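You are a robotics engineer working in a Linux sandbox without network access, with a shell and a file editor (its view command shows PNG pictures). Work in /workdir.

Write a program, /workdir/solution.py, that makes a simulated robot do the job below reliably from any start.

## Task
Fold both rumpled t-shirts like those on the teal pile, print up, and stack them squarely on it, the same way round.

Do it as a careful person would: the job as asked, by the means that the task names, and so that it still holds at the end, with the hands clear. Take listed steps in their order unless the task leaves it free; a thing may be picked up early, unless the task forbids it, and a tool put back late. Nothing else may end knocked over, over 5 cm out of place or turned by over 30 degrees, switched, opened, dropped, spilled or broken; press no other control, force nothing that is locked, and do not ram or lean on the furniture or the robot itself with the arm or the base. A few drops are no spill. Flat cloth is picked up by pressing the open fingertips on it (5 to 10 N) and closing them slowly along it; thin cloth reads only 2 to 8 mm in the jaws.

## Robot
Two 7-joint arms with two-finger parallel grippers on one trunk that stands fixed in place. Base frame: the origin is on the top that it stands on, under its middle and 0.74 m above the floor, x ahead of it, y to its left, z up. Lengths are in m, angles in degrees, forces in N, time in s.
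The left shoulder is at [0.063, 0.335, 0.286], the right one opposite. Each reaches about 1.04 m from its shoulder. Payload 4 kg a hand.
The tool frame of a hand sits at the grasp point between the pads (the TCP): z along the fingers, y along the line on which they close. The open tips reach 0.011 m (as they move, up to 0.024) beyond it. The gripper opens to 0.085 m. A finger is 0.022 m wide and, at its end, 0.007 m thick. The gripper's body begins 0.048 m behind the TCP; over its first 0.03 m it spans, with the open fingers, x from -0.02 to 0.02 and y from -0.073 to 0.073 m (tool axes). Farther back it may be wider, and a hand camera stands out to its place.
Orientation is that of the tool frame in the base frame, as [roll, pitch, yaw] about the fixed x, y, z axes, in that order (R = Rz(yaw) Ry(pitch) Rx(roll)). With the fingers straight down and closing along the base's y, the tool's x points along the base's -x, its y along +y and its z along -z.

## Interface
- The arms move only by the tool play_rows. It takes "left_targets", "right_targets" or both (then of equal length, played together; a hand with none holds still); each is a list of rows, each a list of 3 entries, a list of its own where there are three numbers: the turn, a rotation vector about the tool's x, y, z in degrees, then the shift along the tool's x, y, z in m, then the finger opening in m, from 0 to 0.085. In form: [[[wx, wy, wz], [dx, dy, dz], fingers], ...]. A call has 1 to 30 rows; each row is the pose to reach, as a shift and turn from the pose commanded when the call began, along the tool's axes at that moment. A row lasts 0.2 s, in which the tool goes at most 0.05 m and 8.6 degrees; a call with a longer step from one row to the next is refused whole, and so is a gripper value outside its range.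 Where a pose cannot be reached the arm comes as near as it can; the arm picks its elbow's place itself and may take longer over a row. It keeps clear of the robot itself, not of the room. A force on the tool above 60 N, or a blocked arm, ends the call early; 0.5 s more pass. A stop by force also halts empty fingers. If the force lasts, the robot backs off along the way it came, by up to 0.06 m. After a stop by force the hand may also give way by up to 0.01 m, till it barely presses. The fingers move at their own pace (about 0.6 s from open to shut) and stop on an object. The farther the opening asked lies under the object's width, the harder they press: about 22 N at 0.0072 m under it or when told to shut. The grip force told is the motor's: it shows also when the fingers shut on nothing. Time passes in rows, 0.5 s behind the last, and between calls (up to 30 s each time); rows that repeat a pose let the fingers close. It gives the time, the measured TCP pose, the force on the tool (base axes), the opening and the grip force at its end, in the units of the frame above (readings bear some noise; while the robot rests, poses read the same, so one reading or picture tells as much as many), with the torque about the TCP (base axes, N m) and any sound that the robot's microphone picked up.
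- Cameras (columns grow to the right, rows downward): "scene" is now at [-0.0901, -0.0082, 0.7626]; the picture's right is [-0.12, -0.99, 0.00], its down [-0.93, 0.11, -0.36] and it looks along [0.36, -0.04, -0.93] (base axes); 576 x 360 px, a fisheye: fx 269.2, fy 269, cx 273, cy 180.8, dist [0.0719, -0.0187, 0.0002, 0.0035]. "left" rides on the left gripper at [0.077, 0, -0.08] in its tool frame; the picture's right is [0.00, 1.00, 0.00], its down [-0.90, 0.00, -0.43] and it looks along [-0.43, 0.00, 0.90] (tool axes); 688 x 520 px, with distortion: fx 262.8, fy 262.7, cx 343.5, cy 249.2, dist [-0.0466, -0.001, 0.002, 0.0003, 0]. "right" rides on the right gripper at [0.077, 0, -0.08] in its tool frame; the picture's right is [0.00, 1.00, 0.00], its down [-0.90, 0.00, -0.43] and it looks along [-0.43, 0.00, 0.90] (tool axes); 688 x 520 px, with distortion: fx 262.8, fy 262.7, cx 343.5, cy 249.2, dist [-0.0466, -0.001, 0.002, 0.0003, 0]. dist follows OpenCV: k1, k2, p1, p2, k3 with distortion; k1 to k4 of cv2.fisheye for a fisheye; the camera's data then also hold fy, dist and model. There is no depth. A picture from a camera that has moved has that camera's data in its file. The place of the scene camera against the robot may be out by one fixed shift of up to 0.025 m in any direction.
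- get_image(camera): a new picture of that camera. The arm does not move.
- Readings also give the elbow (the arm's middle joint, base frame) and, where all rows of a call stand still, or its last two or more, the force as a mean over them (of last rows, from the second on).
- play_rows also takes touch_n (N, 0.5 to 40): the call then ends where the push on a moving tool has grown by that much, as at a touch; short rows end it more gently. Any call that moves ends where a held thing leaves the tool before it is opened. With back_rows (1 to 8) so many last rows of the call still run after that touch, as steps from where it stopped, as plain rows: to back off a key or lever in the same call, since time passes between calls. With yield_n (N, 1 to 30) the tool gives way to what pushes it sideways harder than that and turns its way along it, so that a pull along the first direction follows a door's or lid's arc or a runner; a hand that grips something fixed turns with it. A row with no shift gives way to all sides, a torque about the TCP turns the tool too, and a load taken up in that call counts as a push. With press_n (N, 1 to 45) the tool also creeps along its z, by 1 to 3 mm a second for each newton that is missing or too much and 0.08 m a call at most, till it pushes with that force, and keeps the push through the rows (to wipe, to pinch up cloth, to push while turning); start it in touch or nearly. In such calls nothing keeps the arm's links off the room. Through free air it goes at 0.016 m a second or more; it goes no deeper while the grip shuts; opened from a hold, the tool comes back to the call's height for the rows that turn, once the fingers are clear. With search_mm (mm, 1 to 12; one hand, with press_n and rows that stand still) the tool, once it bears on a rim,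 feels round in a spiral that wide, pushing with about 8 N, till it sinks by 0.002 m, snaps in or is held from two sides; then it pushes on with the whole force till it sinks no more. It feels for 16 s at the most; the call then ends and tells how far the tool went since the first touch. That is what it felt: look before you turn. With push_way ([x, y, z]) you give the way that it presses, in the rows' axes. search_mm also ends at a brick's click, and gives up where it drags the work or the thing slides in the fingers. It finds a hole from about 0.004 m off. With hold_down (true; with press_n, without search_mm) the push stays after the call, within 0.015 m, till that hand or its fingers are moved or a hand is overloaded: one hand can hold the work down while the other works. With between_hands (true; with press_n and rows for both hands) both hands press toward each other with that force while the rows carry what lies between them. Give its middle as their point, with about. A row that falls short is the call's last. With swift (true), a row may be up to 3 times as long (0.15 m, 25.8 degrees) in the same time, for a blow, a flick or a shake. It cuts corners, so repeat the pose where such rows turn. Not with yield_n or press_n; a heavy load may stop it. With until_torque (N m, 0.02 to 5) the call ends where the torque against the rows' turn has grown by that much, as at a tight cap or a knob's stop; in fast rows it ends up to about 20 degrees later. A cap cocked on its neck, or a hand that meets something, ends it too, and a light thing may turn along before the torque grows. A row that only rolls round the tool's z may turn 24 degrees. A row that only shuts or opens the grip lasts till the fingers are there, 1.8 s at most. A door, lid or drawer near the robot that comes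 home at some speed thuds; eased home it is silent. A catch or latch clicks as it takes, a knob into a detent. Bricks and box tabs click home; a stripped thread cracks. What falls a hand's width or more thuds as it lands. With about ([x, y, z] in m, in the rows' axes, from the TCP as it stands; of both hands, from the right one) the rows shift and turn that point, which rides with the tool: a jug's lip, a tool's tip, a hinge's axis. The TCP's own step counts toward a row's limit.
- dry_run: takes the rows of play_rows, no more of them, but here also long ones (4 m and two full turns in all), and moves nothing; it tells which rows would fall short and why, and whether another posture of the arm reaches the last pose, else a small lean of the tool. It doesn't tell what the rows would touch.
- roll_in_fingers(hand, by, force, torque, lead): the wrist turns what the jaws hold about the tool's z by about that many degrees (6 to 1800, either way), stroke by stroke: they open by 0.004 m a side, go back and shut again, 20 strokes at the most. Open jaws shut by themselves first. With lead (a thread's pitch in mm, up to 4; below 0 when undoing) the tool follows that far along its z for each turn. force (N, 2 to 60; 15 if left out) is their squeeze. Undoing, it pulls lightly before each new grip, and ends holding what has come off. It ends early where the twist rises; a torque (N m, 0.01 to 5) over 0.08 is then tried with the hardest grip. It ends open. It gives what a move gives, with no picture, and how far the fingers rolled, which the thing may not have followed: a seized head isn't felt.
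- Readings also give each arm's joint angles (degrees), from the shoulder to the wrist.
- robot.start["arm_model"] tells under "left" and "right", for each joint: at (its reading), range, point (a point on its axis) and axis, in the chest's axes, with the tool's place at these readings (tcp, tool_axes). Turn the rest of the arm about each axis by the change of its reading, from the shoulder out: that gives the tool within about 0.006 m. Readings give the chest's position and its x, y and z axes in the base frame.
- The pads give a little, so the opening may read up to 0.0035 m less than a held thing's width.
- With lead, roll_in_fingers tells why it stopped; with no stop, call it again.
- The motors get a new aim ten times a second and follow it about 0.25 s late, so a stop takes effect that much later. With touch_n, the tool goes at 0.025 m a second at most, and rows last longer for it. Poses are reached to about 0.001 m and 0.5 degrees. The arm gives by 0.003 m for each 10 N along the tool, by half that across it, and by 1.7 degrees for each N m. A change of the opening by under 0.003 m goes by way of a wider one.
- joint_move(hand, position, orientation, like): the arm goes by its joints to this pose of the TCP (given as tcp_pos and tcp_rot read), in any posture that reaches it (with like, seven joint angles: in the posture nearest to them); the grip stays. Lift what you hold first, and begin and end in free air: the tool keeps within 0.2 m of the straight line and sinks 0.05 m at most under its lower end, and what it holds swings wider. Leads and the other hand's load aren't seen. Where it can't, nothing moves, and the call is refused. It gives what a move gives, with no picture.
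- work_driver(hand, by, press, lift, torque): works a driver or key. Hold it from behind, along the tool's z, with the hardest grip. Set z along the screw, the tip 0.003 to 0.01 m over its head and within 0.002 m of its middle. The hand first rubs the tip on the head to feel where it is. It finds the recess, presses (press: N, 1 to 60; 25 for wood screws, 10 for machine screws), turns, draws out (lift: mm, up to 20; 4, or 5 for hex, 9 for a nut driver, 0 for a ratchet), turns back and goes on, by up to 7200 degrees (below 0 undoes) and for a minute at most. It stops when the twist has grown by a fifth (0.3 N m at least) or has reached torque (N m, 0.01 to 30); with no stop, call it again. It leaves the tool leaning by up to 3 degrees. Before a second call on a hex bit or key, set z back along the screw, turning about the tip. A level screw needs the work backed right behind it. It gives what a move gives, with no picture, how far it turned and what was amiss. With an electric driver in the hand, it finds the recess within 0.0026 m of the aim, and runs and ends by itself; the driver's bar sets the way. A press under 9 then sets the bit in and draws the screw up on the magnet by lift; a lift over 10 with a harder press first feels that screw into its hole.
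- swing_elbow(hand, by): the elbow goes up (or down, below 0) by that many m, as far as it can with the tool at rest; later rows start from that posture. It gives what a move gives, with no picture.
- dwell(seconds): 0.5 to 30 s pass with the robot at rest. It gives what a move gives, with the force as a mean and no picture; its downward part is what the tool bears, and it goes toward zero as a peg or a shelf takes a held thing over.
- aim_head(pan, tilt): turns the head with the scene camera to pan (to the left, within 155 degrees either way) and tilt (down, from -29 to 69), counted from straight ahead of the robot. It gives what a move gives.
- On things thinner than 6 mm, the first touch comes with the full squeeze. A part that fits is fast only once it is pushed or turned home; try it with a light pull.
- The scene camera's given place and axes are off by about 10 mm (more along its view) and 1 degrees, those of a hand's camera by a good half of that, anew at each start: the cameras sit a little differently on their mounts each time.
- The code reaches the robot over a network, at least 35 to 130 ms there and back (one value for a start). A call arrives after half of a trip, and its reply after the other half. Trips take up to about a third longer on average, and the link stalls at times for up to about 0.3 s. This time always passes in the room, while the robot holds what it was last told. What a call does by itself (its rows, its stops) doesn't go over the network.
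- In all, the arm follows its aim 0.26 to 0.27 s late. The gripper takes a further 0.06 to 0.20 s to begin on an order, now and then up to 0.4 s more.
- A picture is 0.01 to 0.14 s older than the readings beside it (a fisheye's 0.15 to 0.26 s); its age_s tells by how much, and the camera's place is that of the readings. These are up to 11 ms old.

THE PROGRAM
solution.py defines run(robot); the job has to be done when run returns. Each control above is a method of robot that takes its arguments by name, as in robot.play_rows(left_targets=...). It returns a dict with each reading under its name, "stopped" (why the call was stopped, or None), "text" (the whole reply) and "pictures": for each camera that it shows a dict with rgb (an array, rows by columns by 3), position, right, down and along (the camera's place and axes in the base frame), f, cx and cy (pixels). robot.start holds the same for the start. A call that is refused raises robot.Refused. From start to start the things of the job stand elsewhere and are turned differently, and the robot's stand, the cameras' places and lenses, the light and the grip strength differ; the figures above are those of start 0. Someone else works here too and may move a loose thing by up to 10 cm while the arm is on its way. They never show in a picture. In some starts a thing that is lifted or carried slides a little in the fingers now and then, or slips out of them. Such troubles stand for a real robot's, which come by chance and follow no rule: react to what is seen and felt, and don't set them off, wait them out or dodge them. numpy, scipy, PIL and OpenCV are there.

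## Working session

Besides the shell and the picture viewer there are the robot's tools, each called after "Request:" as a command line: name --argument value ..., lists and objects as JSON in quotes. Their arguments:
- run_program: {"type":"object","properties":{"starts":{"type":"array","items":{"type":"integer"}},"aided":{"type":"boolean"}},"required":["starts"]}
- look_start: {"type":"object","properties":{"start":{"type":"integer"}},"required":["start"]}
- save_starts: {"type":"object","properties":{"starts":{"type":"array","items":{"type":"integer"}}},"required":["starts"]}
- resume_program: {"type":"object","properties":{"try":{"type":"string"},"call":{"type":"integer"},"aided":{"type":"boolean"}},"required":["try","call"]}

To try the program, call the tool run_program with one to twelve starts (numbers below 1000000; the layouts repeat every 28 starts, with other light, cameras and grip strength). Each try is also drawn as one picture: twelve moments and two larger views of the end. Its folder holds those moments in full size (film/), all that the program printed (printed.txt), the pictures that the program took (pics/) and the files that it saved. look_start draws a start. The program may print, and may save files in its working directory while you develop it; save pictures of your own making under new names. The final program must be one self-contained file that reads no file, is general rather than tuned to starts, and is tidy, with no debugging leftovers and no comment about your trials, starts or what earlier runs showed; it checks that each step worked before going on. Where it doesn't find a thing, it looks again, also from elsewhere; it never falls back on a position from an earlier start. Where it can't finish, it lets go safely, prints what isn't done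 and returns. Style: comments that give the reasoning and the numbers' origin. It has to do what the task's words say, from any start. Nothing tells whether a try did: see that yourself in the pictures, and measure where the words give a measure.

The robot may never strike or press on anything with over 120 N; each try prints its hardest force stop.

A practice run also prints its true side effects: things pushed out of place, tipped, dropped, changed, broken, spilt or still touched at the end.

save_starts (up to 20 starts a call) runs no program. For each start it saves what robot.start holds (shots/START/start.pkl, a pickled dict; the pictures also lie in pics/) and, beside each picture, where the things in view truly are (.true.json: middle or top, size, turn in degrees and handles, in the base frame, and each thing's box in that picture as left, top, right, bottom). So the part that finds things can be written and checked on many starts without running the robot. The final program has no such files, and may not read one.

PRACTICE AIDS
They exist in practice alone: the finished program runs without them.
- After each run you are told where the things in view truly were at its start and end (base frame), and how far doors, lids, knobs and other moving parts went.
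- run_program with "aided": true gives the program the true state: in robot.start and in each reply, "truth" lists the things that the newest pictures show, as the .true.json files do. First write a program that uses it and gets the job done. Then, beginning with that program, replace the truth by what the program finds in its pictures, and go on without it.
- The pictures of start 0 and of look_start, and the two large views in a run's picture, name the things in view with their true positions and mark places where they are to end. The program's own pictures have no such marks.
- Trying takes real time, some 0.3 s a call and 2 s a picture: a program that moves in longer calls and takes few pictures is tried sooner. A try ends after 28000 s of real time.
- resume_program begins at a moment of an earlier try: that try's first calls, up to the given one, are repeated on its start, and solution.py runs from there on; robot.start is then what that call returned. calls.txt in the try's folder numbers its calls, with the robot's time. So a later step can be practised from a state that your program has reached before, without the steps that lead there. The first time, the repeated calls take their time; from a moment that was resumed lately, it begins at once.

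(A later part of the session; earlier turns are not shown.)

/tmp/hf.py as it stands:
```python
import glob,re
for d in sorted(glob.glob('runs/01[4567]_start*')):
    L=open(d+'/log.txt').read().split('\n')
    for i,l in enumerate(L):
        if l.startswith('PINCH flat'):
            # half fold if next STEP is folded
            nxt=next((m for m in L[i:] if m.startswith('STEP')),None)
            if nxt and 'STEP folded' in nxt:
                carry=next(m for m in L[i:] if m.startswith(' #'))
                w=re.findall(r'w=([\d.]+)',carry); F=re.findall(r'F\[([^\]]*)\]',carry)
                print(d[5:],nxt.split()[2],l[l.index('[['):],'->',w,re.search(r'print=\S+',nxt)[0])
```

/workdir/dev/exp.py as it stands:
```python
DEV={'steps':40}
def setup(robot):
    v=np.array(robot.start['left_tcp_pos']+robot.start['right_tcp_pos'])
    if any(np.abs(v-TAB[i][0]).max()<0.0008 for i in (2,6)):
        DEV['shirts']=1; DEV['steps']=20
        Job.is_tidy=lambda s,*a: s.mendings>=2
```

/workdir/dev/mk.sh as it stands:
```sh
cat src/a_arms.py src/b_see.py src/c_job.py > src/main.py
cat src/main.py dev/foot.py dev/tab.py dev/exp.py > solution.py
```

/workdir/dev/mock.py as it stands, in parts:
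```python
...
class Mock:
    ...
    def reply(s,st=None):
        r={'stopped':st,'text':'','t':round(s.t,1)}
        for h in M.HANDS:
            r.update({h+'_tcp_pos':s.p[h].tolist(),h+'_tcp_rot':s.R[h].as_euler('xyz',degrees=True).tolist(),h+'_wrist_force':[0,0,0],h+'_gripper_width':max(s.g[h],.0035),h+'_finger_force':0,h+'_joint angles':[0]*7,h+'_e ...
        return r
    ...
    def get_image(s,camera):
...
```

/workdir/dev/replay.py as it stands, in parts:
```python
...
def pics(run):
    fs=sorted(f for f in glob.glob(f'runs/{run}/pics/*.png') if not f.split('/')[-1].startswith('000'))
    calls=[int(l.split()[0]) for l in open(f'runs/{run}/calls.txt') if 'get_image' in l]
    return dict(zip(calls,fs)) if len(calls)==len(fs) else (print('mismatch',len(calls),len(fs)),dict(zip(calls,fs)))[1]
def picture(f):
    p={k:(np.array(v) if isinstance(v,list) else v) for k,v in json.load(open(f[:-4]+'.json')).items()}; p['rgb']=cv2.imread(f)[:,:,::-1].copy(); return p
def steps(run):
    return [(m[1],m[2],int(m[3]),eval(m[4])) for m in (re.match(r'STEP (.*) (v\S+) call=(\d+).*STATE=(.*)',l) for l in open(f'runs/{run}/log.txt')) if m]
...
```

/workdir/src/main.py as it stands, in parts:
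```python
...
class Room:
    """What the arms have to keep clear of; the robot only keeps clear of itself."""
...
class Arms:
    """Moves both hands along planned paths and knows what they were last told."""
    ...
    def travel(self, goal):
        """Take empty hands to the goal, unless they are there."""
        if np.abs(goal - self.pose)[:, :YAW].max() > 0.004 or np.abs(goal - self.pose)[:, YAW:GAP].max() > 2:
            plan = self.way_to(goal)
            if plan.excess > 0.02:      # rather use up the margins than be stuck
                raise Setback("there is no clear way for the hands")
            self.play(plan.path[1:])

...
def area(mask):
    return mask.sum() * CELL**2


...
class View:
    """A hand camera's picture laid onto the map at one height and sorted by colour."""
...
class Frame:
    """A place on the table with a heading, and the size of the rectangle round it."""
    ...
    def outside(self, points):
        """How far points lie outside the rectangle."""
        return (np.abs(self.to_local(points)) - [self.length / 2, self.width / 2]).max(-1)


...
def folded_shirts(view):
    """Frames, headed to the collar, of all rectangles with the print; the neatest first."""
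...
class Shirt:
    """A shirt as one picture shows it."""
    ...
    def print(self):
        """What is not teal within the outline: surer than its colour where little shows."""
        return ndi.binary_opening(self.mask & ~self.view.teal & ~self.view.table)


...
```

View /tmp/a.png

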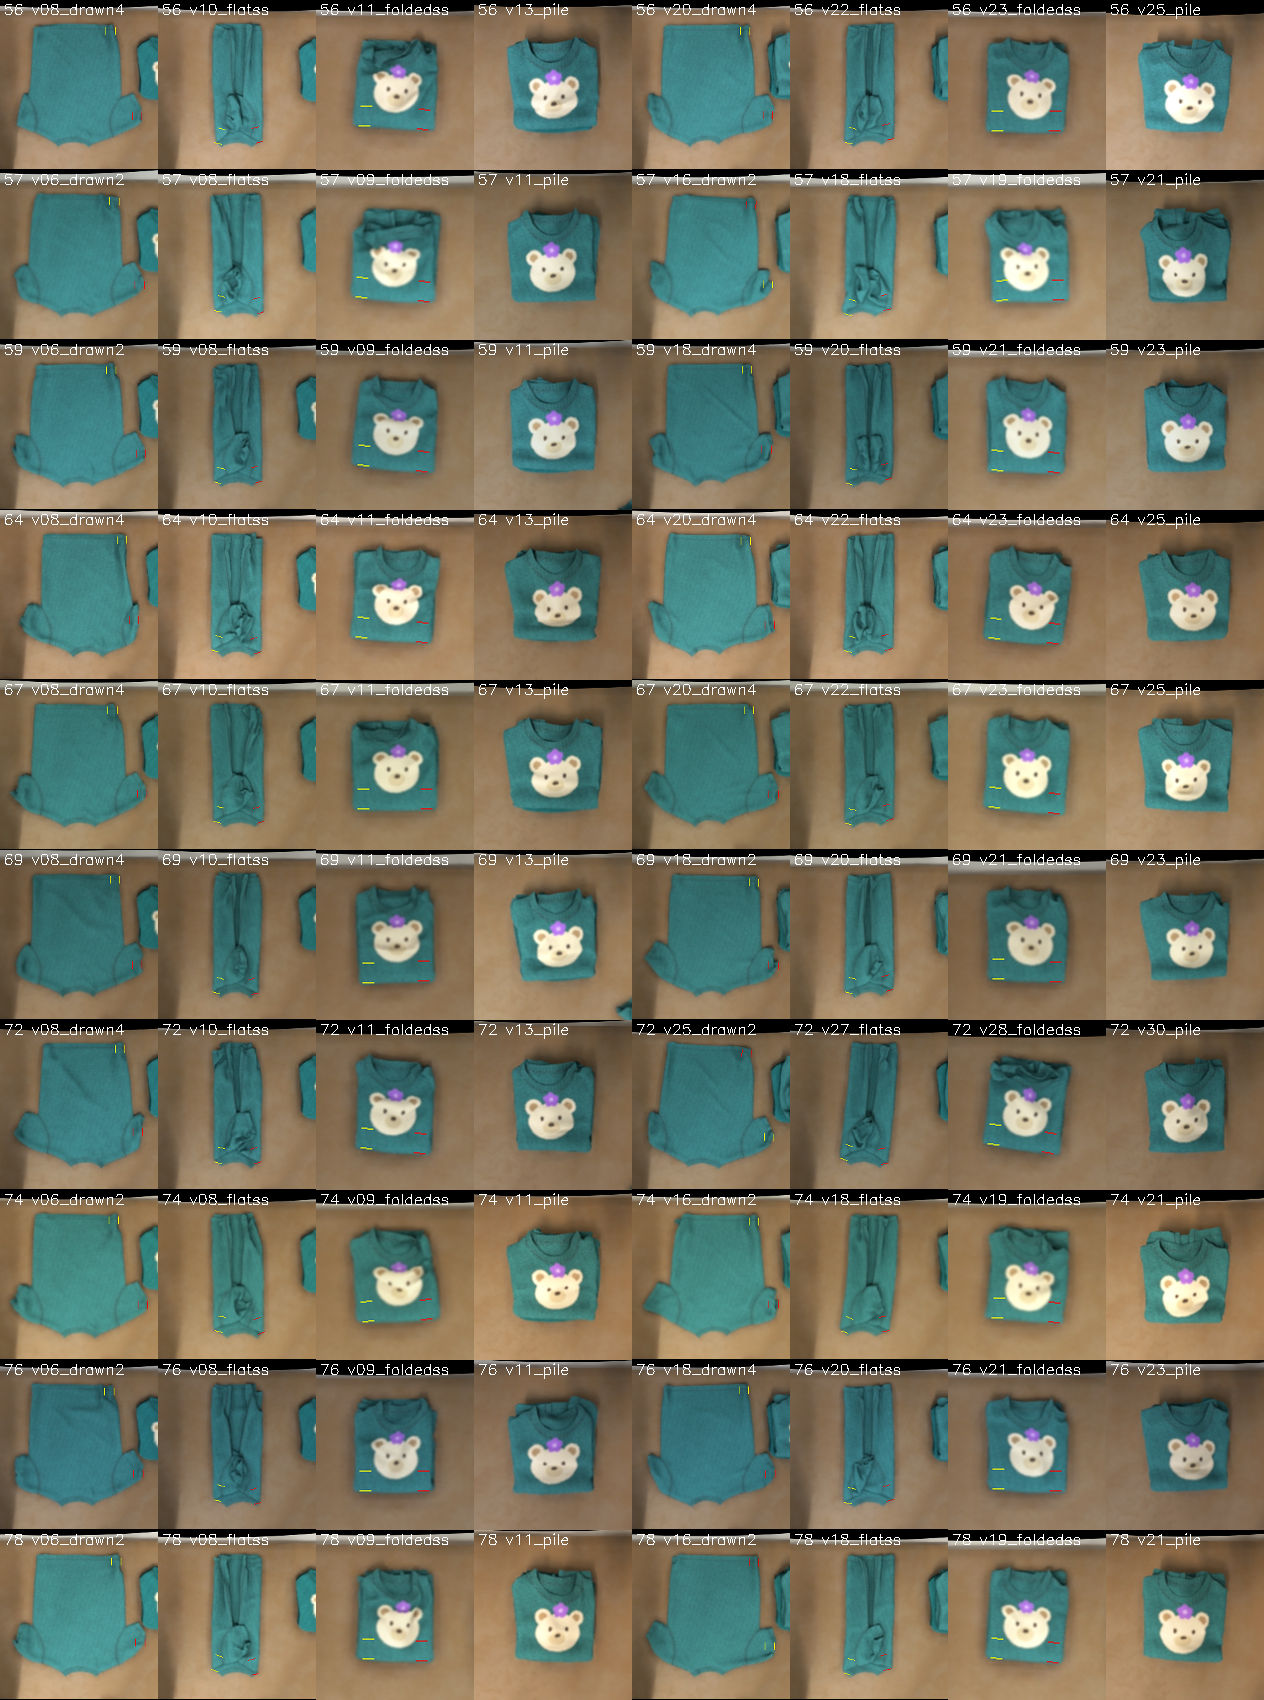

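View /tmp/b.png

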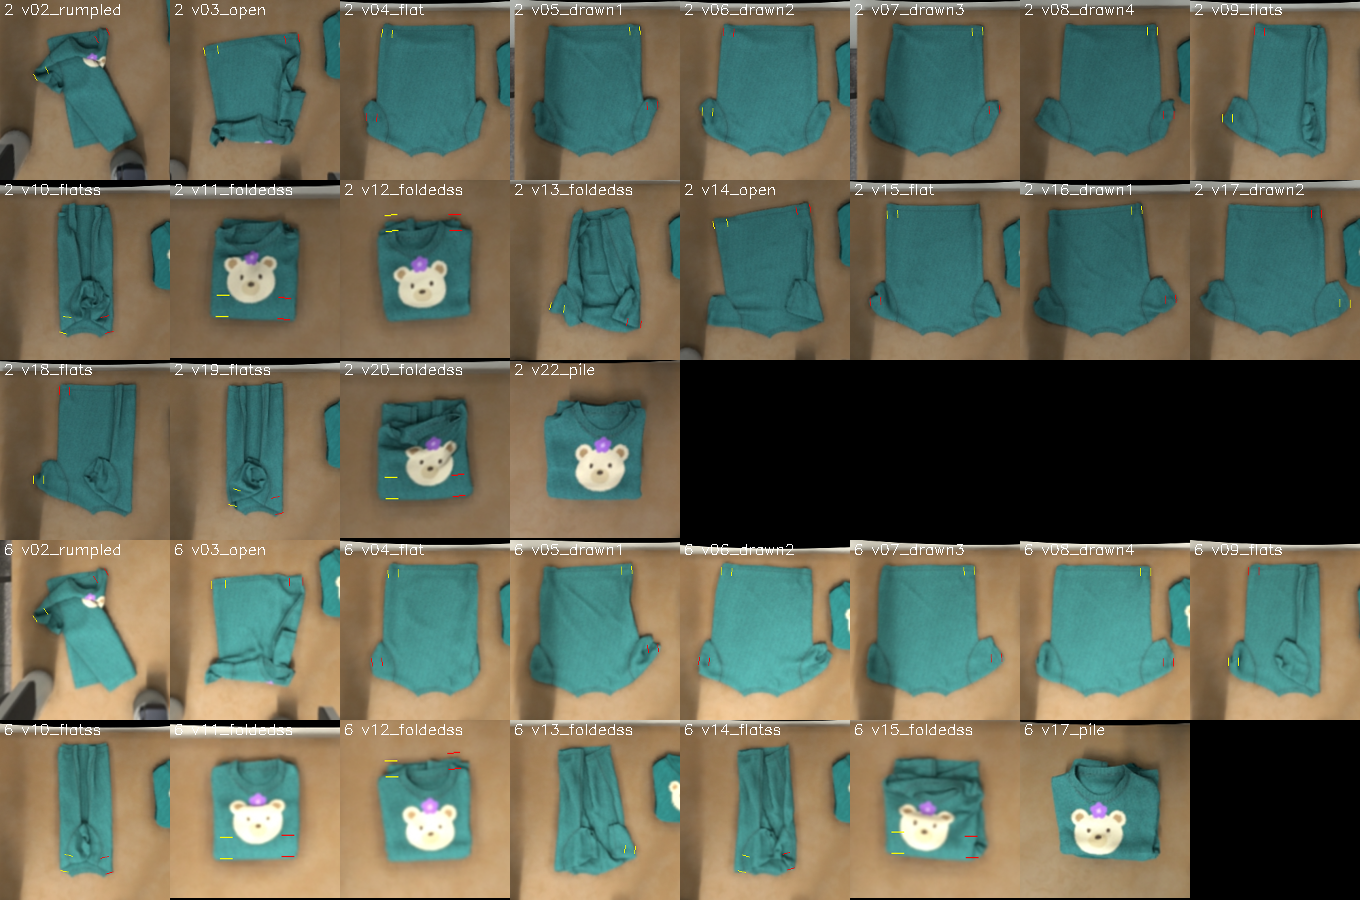

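```bash
cd /workdir; grep -n -B8 -A8 "PRINT" runs/026_start78/log.txt | cut -c1-330; echo ------; grep -n -B12 -A14 "PRINT" runs/026_start72/log.txt | cut -c1-250;  W=210 H=225 python3 dev/sheet.py /tmp/a.png 6 runs/026_start72/v1[4-9]*.png runs/026_start72/v2[0-5]*.png
```

```text
110- #65 t=131.4 real=1019  |l3 [0.313 0.265 0.026] F[0.0 -0.7 1.0] w=30.1 g=0 j[15 31 1 141 -2 8 -11] |r3 [0.562 0.184 0.027] F[-0.3 0.1 2.8] w=30.0 g=0 j[59 66 23 50 -10 57 -48]
111- #66 t=133.9 real=1063 press_n=7.0 |l9 [0.314 0.264 0.026] F[0.3 -1.7 7.9] w=3.8 g=6 j[14 31 0 141 -2 8 -10] |r9 [0.564 0.184 0.028] F[0.7 0.4 6.6] w=4.3 g=6 j[58 66 22 50 -10 57 -47]
112-PINCH flats [[0.313, 0.264, 178.496, 0.0, 0.0], [0.57, 0.185, 178.496, 15.0, 0.0]] w [3.8, 4.3]
113- #67 t=137.3 real=1124  |l10 [0.304 0.062 0.046] F[0.8 -0.2 0.1] w=3.8 g=6 j[60 32 13 125 -10 20 -38] |r10 [0.561 0.109 0.035] F[-0.2 0.4 1.3] w=4.0 g=5 j[56 58 21 69 -10 45 -42]
114-     !! left hand out of reach, approached as far as the arm can: row 10 (row 10: the arm would meet the other arm; short by 0.009 m and 0.0 degrees)
115- #68 t=139.3 real=1154  |l4 [0.304 0.064 0.095] F[0.7 0.4 -0.3] w=35.2 g=0 j[63 25 17 124 -7 30 -40] |r4 [0.562 0.11 0.086] F[-0.1 -0.6 1.0] w=35.2 g=0 j[56 54 22 67 -9 51 -42]
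116- #69 t=140.3 real=1156  |l12 [0.304 0.063 0.14] F[-0.5 0.3 -0.3] w=35.2 g=0 j[65 19 19 120 -4 38 -43] |r12 [0.561 0.109 0.14] F[-0.7 0.1 -0.8] w=35.2 g=0 j[56 50 22 64 -8 57 -41]
117-     !! left hand out of reach, approached as far as the arm can: row 2 (row 2: the arm would meet the other arm; short by 0.003 m and 0.0 degrees)
118:PRINT Setback: an arm fell short of its goal.
119- #70 t=143.9 real=1159  |l11 [0.331 0.085 0.445] F[-0.6 -0.3 -0.6] w=85.4 g=0 j[63 5 20 77 2 95 -43] |r11 [0.388 -0.2 0.295] F[0.3 0.0 -0.4] w=85.2 g=0 j[43 4 22 105 0 67 -22]
120-PROGRESS Progress(stage='flat', drawings=0, sides_in=frozenset({1, -1}))
121-STEP flatss v08_flatss.png call=71 t=143.9 area=0.056 print=0.0000 STATE=[[[0.00086, 0.00041, -0.00389, -0.00503, 0.00824, -0.00683], [0.00103, -0.00548, -0.00239, 0.00714, 0.00113, -0.00067]], 0.63, 0.0345, [0.4399, -0.2006, 1.2613, 0.1852, 0.1686], [0.4399, -0.2006, 1.2613, 0.1852, 0.1686], 0]
122-FIT [0.402, 0.073, -1.808, 0.375, 0.15] mean [0, 1, 0, 0] abs [1, 3, 1, 1]
123-FIT [0.393, 0.116, 7.119, 0.0, 0.0] mean [-32, -118, -8, -15] abs [32, 118, 9, 17]
124-FIT [0.39, 0.031, -11.97, 0.0, 0.0] mean [-12, -7, -42, -6] abs [13, 9, 42, 8]
125-FIT [0.389, 0.105, 10.556, 0.0, 0.0] mean [-10, -32, -13, -11] abs [10, 32, 14, 11]
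126-FIT [0.396, 0.073, -1.582, 0.0, 0.0] mean [-2, 0, 0, -4] abs [2, 1, 1, 4]
------
273-PROGRESS Progress(stage='drawn', drawings=3, sides_in=frozenset())
274-STEP drawn3 v19_drawn3.png call=154 t=340.1 area=0.018 print=0.0001 STATE=[[[0.00123, 0.00786, 0.01022, -0.00557, 0.00122, -1e-05], [0.00624, -0.00152, -0.00404, 0.00089, 0.00154, -0.00258]], 0.628, 0.0668, [0.441, -0.195, 0.568, 0.1846, 0.1666],
275-FIT [0.359, -0.355, 0.0, -0.104, -0.0] mean [0, 0, 0, 0] abs [0, 0, 0, 0]
276-FIT [0.234, -0.465, -0.259, 0.0, 0.0] mean [-39, -31, -34, -246] abs [40, 31, 34, 246]
277-FIT [0.269, -0.523, 18.16, 0.0, 0.0] mean [-42, -24, -73, -215] abs [44, 25, 73, 215]
278-FIT [0.273, -0.422, -22.732, 0.0, 0.0] mean [-71, -39, -30, -209] abs [71, 41, 31, 209]
279-FIT [0.267, -0.506, 65.578, 0.0, 0.0] mean [-14, -129, -18, -148] abs [15, 129, 19, 148]
280-FIT [0.498, -0.495, 179.605, 0.0, 0.0] mean [-2, -85, -12, -268] abs [3, 85, 12, 268]
281-FIT [0.417, -0.459, 182.624, 0.0, 0.0] mean [-80, -34, -31, -186] abs [80, 35, 31, 186]
282-FIT [0.39, -0.527, 134.45, 0.0, 0.0] mean [-44, -50, -26, -194] abs [44, 50, 27, 194]
283-FIT [0.273, -0.506, 241.364, 0.0, 0.0] mean [-158, -29, -128, -6] abs [158, 29, 128, 10]
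284- #155 t=346.4 real=3603  |l16 [0.409 -0.37 0.078] F[0.3 0.4 0.3] w=39.9 g=0 j[67 70 -7 32 22 65 -50] |r16 [0.326 -0.571 0.076] F[-0.4 -1.1 0.3] w=42.9 g=0 j[-33 28 14 122 -13 31 31]
285:PRINT Setback: the shirt has moved.
286- #157 t=351.4 real=3703  |l16 [0.335 0.088 0.446] F[-0.8 0.1 0.3] w=85.2 g=0 j[36 6 -10 76 4 96 -44] |r16 [0.392 -0.197 0.295] F[-0.6 -0.3 -1.3] w=85.4 g=0 j[16 5 -8 104 3 67 -26]
287-PROGRESS Progress(stage='drawn', drawings=3, sides_in=frozenset())
288-STEP drawn3 v20_drawn3.png call=158 t=351.4 area=0.028 print=0.0028 STATE=[[[0.00123, 0.00786, 0.01022, -0.00557, 0.00122, -1e-05], [0.00624, -0.00152, -0.00404, 0.00089, 0.00154, -0.00258]], 0.628, 0.0668, [0.441, -0.195, 0.568, 0.1846, 0.1666],
289-FIT [0.389, -0.429, 32.405, 0.189, -0.0] mean [-1, 0, 8, 8] abs [1, 0, 11, 11]
290-FIT [0.238, -0.488, -3.019, 0.0, 0.0] mean [-44, 4, -35, -214] abs [47, 5, 35, 214]
291-FIT [0.268, -0.507, 8.217, 0.0, 0.0] mean [-40, -1, -69, -202] abs [44, 7, 70, 202]
292-FIT [0.249, -0.378, -13.805, 0.0, 0.0] mean [-16, -40, -20, -177] abs [21, 40, 27, 177]
293-FIT [0.254, -0.382, -8.944, 0.0, 0.0] mean [-8, -41, -70, -173] abs [12, 42, 74, 173]
294-FIT [0.381, -0.413, 187.176, 0.0, 0.0] mean [-88, -21, -12, -99] abs [88, 26, 16, 99]
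295-FIT [0.288, -0.416, 223.996, 0.0, 0.0] mean [-138, -13, -61, -46] abs [138, 19, 65, 46]
296-FIT [0.338, -0.421, 180.77, 0.0, 0.0] mean [-121, -48, -17, -65] abs [121, 52, 19, 65]
297-FIT [0.293, -0.387, 183.614, 0.0, 0.0] mean [-159, -47, -45, -29] abs [159, 51, 46, 29]
298- #159 t=358.7 real=3830  |l20 [0.45 -0.365 0.079] F[-0.4 -0.5 0.0] w=40.1 g=0 j[50 73 -28 29 17 64 30] |r20 [0.321 -0.59 0.08] F[0.4 -0.7 0.0] w=40.1 g=0 j[-34 29 15 119 -13 34 28]
299- #160 t=360.7 real=3863  |l3 [0.45 -0.361 0.03] F[0.3 -0.5 -0.8] w=40.1 g=0 j[50 75 -27 32 17 58 30] |r3 [0.321 -0.592 0.027] F[-0.1 -0.3 5.3] w=40.1 g=1 j[-38 36 11 121 -17 24 31]
```

View /tmp/a.png

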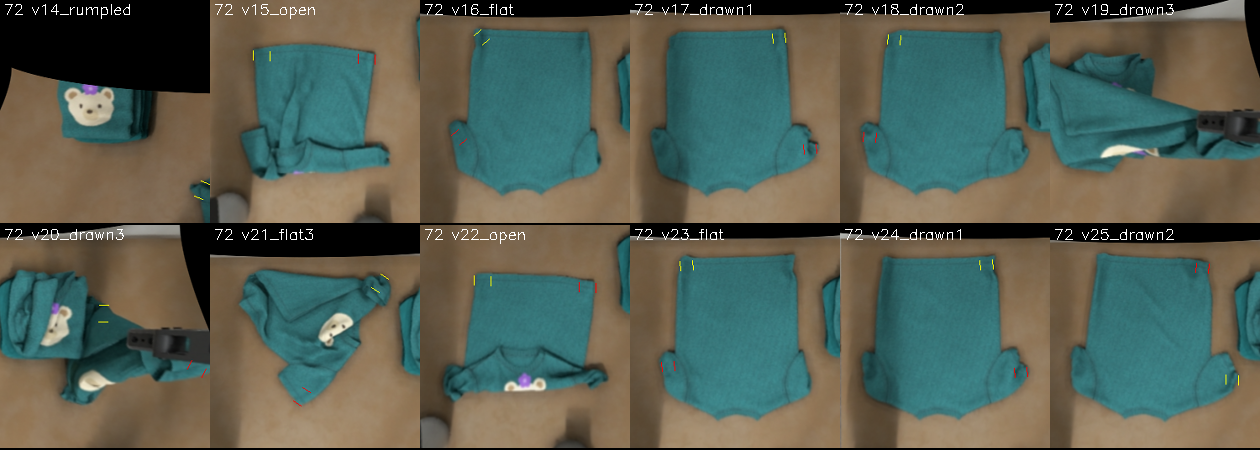

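```bash
cd /workdir; sed -n 255,273p runs/026_start72/log.txt | grep -v FIT | cut -c1-260; sed -n 298,312p runs/026_start72/log.txt | grep -v FIT | cut -c1-260; python3 - <<'E'
import sys; sys.path[:0]=['dev','src']
import replay,cv2,numpy as np
P=replay.pics('026_start72'); ks=[k for k in P if 145<=k<=170]; print({k:P[k] for k in ks})
ims=[cv2.putText(cv2.resize(cv2.imread(P[k]),(516,390)),str(k)+P[k][-9:],(5,20),0,0.7,(255,255,255),2) for k in ks][:9]
ims+=[np.zeros_like(ims[0])]*(-len(ims)%3)
cv2.imwrite('/tmp/a.png',np.vstack([np.hstack(ims[i:i+3]) for i in range(0,len(ims),3)]))
E
```

```text
SLEEVE 1 0.66
SLEEVE -1 1.05
 #147 t=328.9 real=3285  |l15 [0.558 0.188 0.079] F[-0.4 0.3 -0.9] w=30.3 g=0 j[23 36 7 106 0 24 -16] |r15 [0.33 0.25 0.08] F[-0.6 0.3 1.3] w=29.7 g=0 j[61 56 -14 60 19 64 -79]
 #149 t=330.5 real=3294  |l3 [0.556 0.192 0.03] F[-0.9 -0.4 -0.5] w=30.3 g=0 j[22 42 6 108 0 16 -16] |r3 [0.33 0.251 0.029] F[0.1 -1.0 1.6] w=30.0 g=0 j[62 60 -13 62 19 58 -80]
 #150 t=332.9 real=3341 press_n=7.0 |l9 [0.56 0.191 0.027] F[0.6 -1.5 5.9] w=3.4 g=13 j[22 42 6 108 0 16 -16] |r9 [0.331 0.252 0.028] F[0.4 -0.4 7.5] w=3.5 g=10 j[62 60 -13 62 19 58 -80]
PINCH drawn2 [[0.332, 0.25, 178.31, 5.0, 0.0], [0.564, 0.192, 178.31, 15.0, 0.0]] w [3.5, 3.4]
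 #151 t=334.4 real=3371  |l4 [0.548 0.285 0.031] F[-1.0 0.7 -0.2] w=3.4 g=13 j[6 41 1 108 1 21 -6] |r4 [0.317 0.336 0.032] F[0.2 -0.5 0.7] w=3.5 g=10 j[68 73 -13 31 17 76 -76]
 #152 t=336.2 real=3395  |l4 [0.55 0.284 0.081] F[0.2 -0.5 -0.6] w=35.7 g=0 j[7 35 1 106 1 29 -6] |r4 [0.316 0.335 0.08] F[0.1 0.3 -0.3] w=35.5 g=0 j[68 70 -13 30 17 80 -75]
 #153 t=340.1 real=3450  |l16 [0.331 0.091 0.445] F[-0.3 0.8 0.1] w=85.0 g=0 j[36 5 -10 77 5 95 -45] |r16 [0.39 -0.197 0.295] F[-0.6 -0.8 0.2] w=84.8 g=0 j[16 5 -8 104 3 66 -25]
PROGRESS Progress(stage='drawn', drawings=3, sides_in=frozenset())
 #159 t=358.7 real=3830  |l20 [0.45 -0.365 0.079] F[-0.4 -0.5 0.0] w=40.1 g=0 j[50 73 -28 29 17 64 30] |r20 [0.321 -0.59 0.08] F[0.4 -0.7 0.0] w=40.1 g=0 j[-34 29 15 119 -13 34 28]
 #160 t=360.7 real=3863  |l3 [0.45 -0.361 0.03] F[0.3 -0.5 -0.8] w=40.1 g=0 j[50 75 -27 32 17 58 30] |r3 [0.321 -0.592 0.027] F[-0.1 -0.3 5.3] w=40.1 g=1 j[-38 36 11 121 -17 24 31]
 #161 t=363.6 real=3924 press_n=7.0 |l9 [0.451 -0.366 0.028] F[-1.3 -0.3 7.5] w=3.8 g=43 j[50 76 -27 31 17 59 30] |r9 [0.322 -0.592 0.029] F[-0.8 1.3 7.5] w=4.7 g=43 j[-37 36 11 121 -16 24 31]
PINCH drawn3 [[0.452, -0.37, 89.265, 20.0, 0.0], [0.32, -0.592, 149.265, 0.0, 0.0]] w [3.8, 4.7]
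 #162 t=370.5 real=4078  |l30 [0.252 0.204 0.47] F[-0.9 -0.4 0.7] w=3.2 g=43 j[29 -13 -6 88 2 102 -34] |r30 [0.251 -0.026 0.471] F[-0.6 1.2 0.5] w=4.4 g=43 j[12 14 -68 69 18 104 -74]
 #163 t=372.2 real=4115 touch_n=1.5 |l9 [0.252 0.224 0.472] F[-0.9 -1.0 -1.1] w=3.2 g=43 j[28 -14 -3 88 2 102 -30] |r9 [0.252 -0.045 0.473] F[-0.2 1.7 0.1] w=4.4 g=42 j[5 10 -68 71 15 103 -70]
     !! stopped in row 6 (right hand): the force on the tool changed by as much as was asked; the commanded pose now lies on the row's line, as far along as the tool got
SPAN 0.263
 #164 t=376.6 real=4220  |l18 [0.561 0.224 0.034] F[0.4 -1.2 0.7] w=3.2 g=43 j[17 41 5 109 1 16 -15] |r18 [0.56 -0.042 0.034] F[0.0 2.0 2.4] w=4.4 g=43 j[14 53 -34 92 58 42 -78]
 #165 t=379.2 real=4256  |l4 [0.56 0.221 0.086] F[-0.2 -0.7 0.7] w=35.3 g=0 j[18 35 5 107 1 24 -15] |r4 [0.56 -0.045 0.081] F[0.2 0.1 0.6] w=35.7 g=0 j[12 48 -37 91 53 47 -73]
 #166 t=382.3 real=4259  |l12 [0.331 0.086 0.442] F[0.3 0.6 -1.0] w=85.3 g=0 j[41 5 -5 77 4 95 -46] |r12 [0.39 -0.195 0.297] F[0.5 0.6 0.5] w=85.0 g=0 j[-32 13 -67 102 16 69 -40]
 #167 t=385.9 real=4263 hand=right position=[0.3904, -0.1946, 0.2969] orientation=[179.9, -5.2, -0.3] like=[25.229807205343572, 4.524239999555227, 0.0, 104.08755632066476, 0.0, 71.38820367978002, -25.52980720534356] |l0 [0.332 0.086 0.442] F[-0.1 -0.2 -0.5] w=
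PROGRESS Progress(stage='flat', drawings=3, sides_in=frozenset())
STEP flat3 v21_flat3.png call=168 t=385.9 area=0.066 print=0.0037 STATE=[[[0.00123, 0.00786, 0.01022, -0.00557, 0.00122, -1e-05], [0.00624, -0.00152, -0.00404, 0.00089, 0.00154, -0.00258]], 0.628, 0.0668, [0.441, -0.195, 0.568, 0.1846, 0.1666], [0.4417, -0.194
{146: 'runs/026_start72/pics/180_left.png', 148: 'runs/026_start72/pics/182_right.png', 154: 'runs/026_start72/pics/189_left.png', 156: 'runs/026_start72/pics/191_left.png', 158: 'runs/026_start72/pics/194_left.png', 168: 'runs/026_start72/pics/205_left.png', 170: 'runs/026_start72/pics/208_left.png'}
```

View /tmp/a.png

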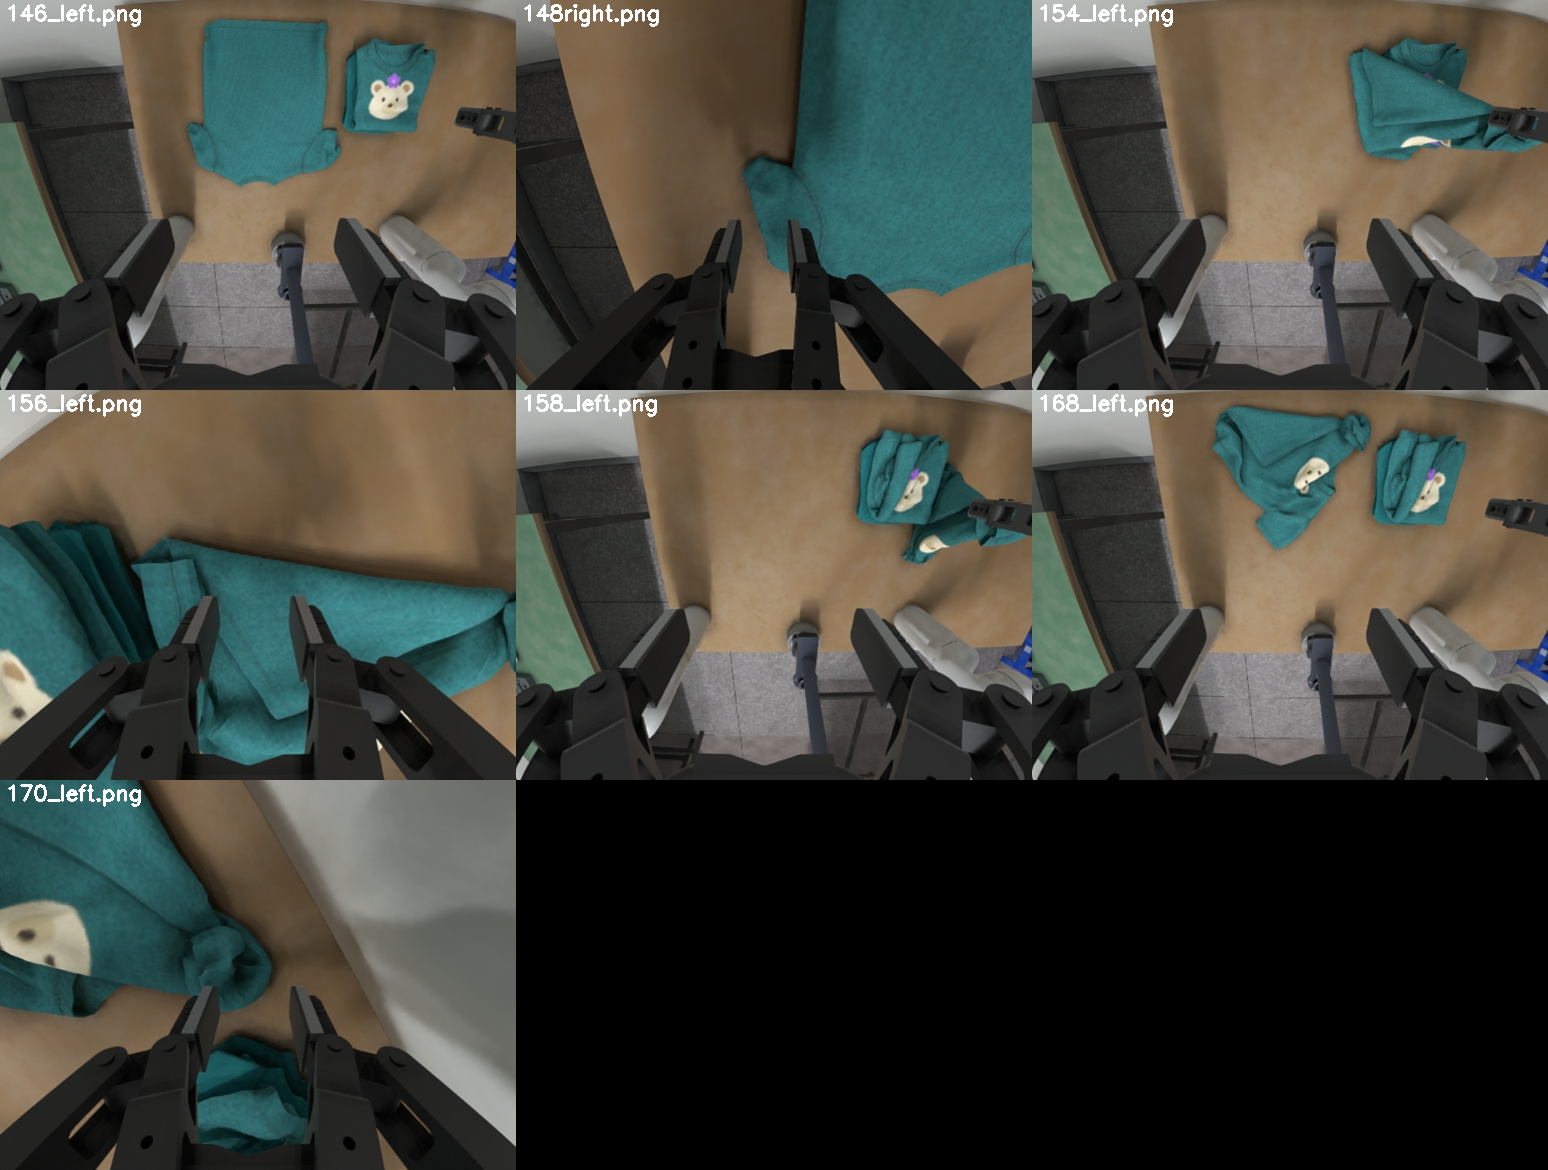

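View /workdir/runs/026_start72/film.png

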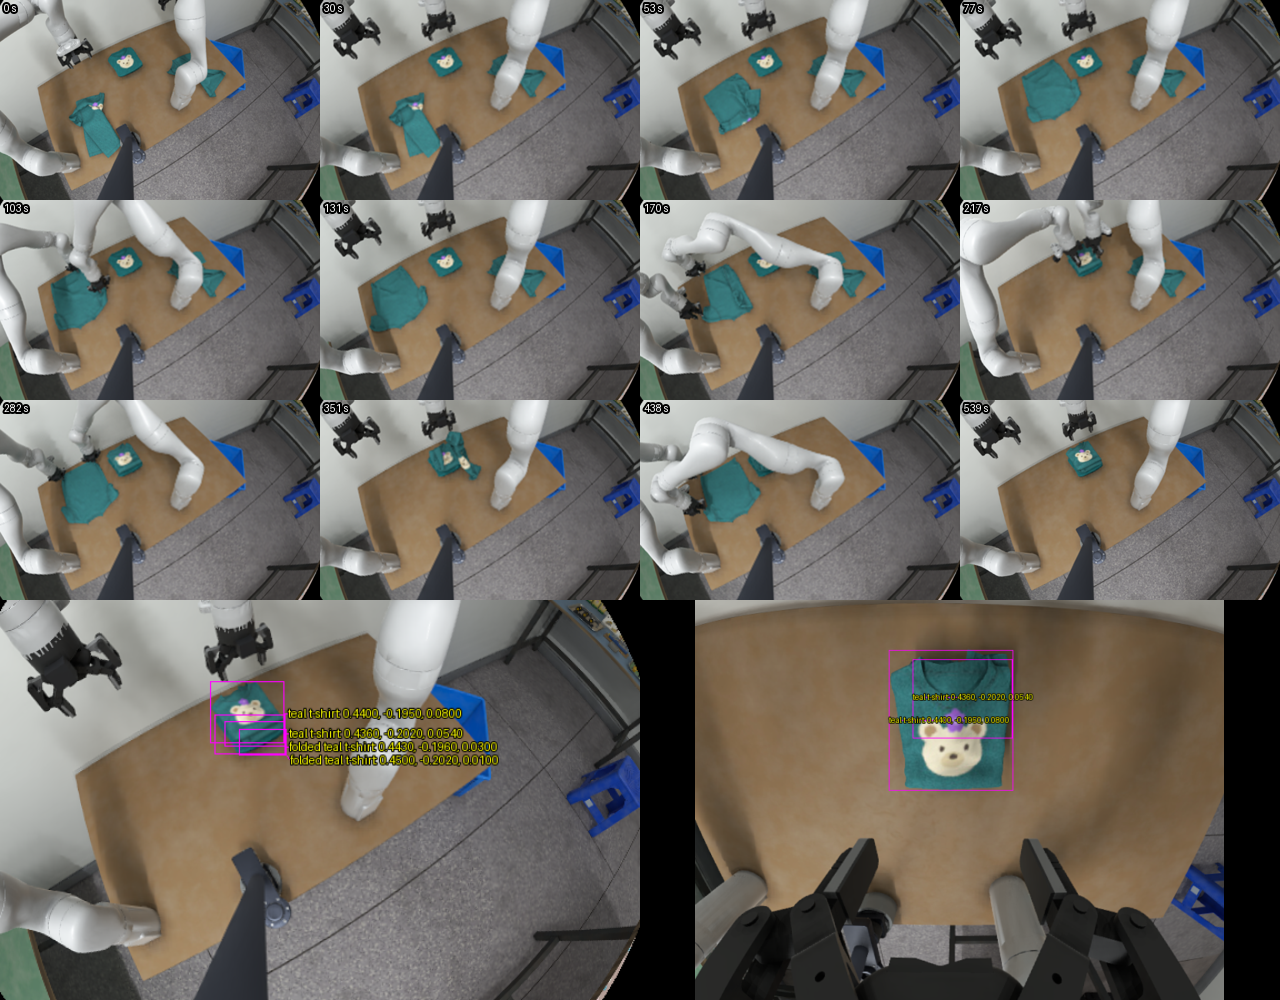

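```bash
cd /workdir; sed -n 146,156p runs/026_start72/calls.txt; cat dev/mkhf.py | head -30; grep -l "left the tool" runs/*/log.txt; grep -c PINCH runs/0{13,14,15,16,17,24,25,26}*/log.txt | awk -F: '{s+=$2} END {print s}'
```

```text
146 324.0 s get_image
147 328.9 s play_rows
148 329.0 s get_image
149 330.5 s play_rows
150 332.9 s play_rows
151 334.4 s play_rows
152 336.2 s play_rows
153 340.1 s play_rows
154 340.2 s get_image
155 346.4 s play_rows
156 346.4 s get_image
import sys,re,os
run,name,V=sys.argv[1:4]
l=next(l for l in open(f'runs/{run}/log.txt') if l.startswith('STEP') and name in l)
call=re.search(r'call=(\d+)',l)[1]; st=l.split('STATE=')[1].strip()
open('dev/exp.py','w').write(f"DEV=dict(state={st},stage=\"Progress('flat',0,frozenset((1,-1)))\",steps=1)\nV={V}\n"+open('dev/hf.py').read())
os.system('sh dev/mk.sh'); print(run,call)
runs/008_start12/log.txt
runs/009_start8/log.txt
runs/015_start17/log.txt
runs/016_start26/log.txt
runs/024_start33/log.txt
731
```

```bash
cd /workdir; cat > dev/hook1.py <<'E'

def run(robot):
    room=Room(far_edge=0.628); room.pile=Frame(np.array([0.441,-0.195]),0.5,0.185,0.167); room.pile_top=0.067
    arms=Arms(robot,room)
    def shots(n):
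        for c in ('left','right','scene'):
            cv2.imwrite(f'h{n}_{c}.png',robot.get_image(camera=c)['pictures'][c]['rgb'][:,:,::-1])
        print(n,arms.reply['right_wrist_force'],arms.reply['right_gripper_width'])
    shots(0)
    arms.travel(np.array([[0.33,0.085,0.42,180,5,0,0.085],[0.26,-0.095,0.42,180,5,0,0.085]]))
    shots(1)
E
cat src/main.py dev/hook1.py > solution.py
```

```text
(no output)
```

Request:
resume_program --try "026_start72" --call 152

```text
start 72: the program ran to its end; ended at 337 s after 7 calls; force stops 0; side effects: none; picture: runs/027_start72/film.png
truly, at the start (base frame, m): teal t-shirt middle [0.202, 0.123, 0.009]; teal t-shirt middle [0.148, -0.538, 0.009]; folded teal t-shirt middle [0.443, -0.196, 0.03], turned -89.0 degrees; folded teal t-shirt middle [0.45, -0.202, 0.01], turned -91.0 degrees
truly, at the end (base frame, m): teal t-shirt middle [0.434, -0.185, 0.05]; teal t-shirt middle [0.409, 0.143, 0.004]
0 [0.0, -1.1, -0.8] 0.0348
1 [0.1, -0.5, 0.3] 0.0852
```

```bash
cd /workdir; grep -h -B1 "out of reach" runs/02[456]*/log.txt | cut -c1-220; cat > dev/t_pp.py <<'E'
import sys,glob,re,numpy as np
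sys.path[:0]=['dev','src']
import replay, main as M
for d in sorted(glob.glob('runs/02[56]_start*')):
    run=d[5:]; S=replay.steps(run); P=replay.pics(run); out=[]
    top0=S[0][3][2]; n=0
    for c,f in P.items():
        if 'right' not in f or c<S[0][2]-3: continue
        p=replay.picture(f)
        if not(0.35<p['position'][2]<0.39 and -0.25<p['position'][1]<-0.1): continue
        st=[s for s in S if s[2]<=c] or S[:1]
        stacked=st[-1][3][5]+(1 if st[-1][0].startswith('folded') and c>st[-1][2]+4 else 0)
        v=M.View(p,np.array(S[0][3][0][1]),top0+stacked*0.022-0.011,0.63); T=M.folded_shirts(v)
        if not T: out.append('none'); continue
        out.append(f"{stacked}:{1e4*M.area(M.Shirt(v,v.cloth&(T[0].outside(M.MAP)<0)).print):.0f}")
    print(run,out,flush=True)
E
python3 dev/t_pp.py
```

```text
 #93 t=195.4 real=1189  |l20 [0.246 -0.327 0.207] F[0.5 0.0 -0.4] w=49.5 g=0 j[68 56 -23 37 20 84 -7] |r20 [0.309 -0.651 0.204] F[0.0 1.2 -0.2] w=49.1 g=0 j[-14 27 60 106 -31 64 107]
     !! left hand out of reach, approached as far as the arm can: row 12 (row 12: the arm would meet the other arm; short by 0.009 m and 1.0 degrees)
--
 #67 t=137.3 real=1124  |l10 [0.304 0.062 0.046] F[0.8 -0.2 0.1] w=3.8 g=6 j[60 32 13 125 -10 20 -38] |r10 [0.561 0.109 0.035] F[-0.2 0.4 1.3] w=4.0 g=5 j[56 58 21 69 -10 45 -42]
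     !! left hand out of reach, approached as far as the arm can: row 10 (row 10: the arm would meet the other arm; short by 0.009 m and 0.0 degrees)
--
 #69 t=140.3 real=1156  |l12 [0.304 0.063 0.14] F[-0.5 0.3 -0.3] w=35.2 g=0 j[65 19 19 120 -4 38 -43] |r12 [0.561 0.109 0.14] F[-0.7 0.1 -0.8] w=35.2 g=0 j[56 50 22 64 -8 57 -41]
     !! left hand out of reach, approached as far as the arm can: row 2 (row 2: the arm would meet the other arm; short by 0.003 m and 0.0 degrees)
025_start30 ['0:73', '0:73', '0:62', '1:75', '1:53', '2:71']
025_start34 ['0:75', '0:75', '0:75', '1:75', '1:56', '2:75']
025_start40 ['0:68', '1:73', '1:61', '2:73']
025_start42 ['0:63', '1:68', '1:58', '2:71']
025_start43 ['0:72', '0:68', '1:66', '1:62', '2:73']
025_start45 ['0:73', '0:73', '0:65', '1:71', '1:58', '2:72']
025_start52 ['0:56', '1:73', '1:51', '2:78']
025_start54 ['0:74', '0:70', '1:71', '1:57', '2:76']
026_start2 ['0:77', '0:78', '1:77']
026_start56 ['0:76', '0:76', '0:77', '1:73', '1:63', '2:77']
026_start57 ['0:75', '0:69', '1:76', '1:64', '2:72']
026_start59 ['0:74', '1:73', '1:74', '2:72']
026_start6 ['0:75', '0:75', '1:74']
026_start64 ['0:76', '0:64', '1:69', '1:64', '2:73']
026_start67 ['0:77', '0:78', '0:69', '1:75', '1:62', '2:71']
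026_start69 ['0:70', '1:70', '1:67', '2:69']
026_start72 ['0:73', '0:73', '1:71', '1:62', '2:71']
026_start74 ['0:75', '0:75', '0:75', '1:70', '1:63', '2:71']
026_start76 ['0:74', '0:74', '0:71', '1:72', '1:63', '2:68']
026_start78 ['0:75', '0:69', '1:72', '1:58', '2:75']
```

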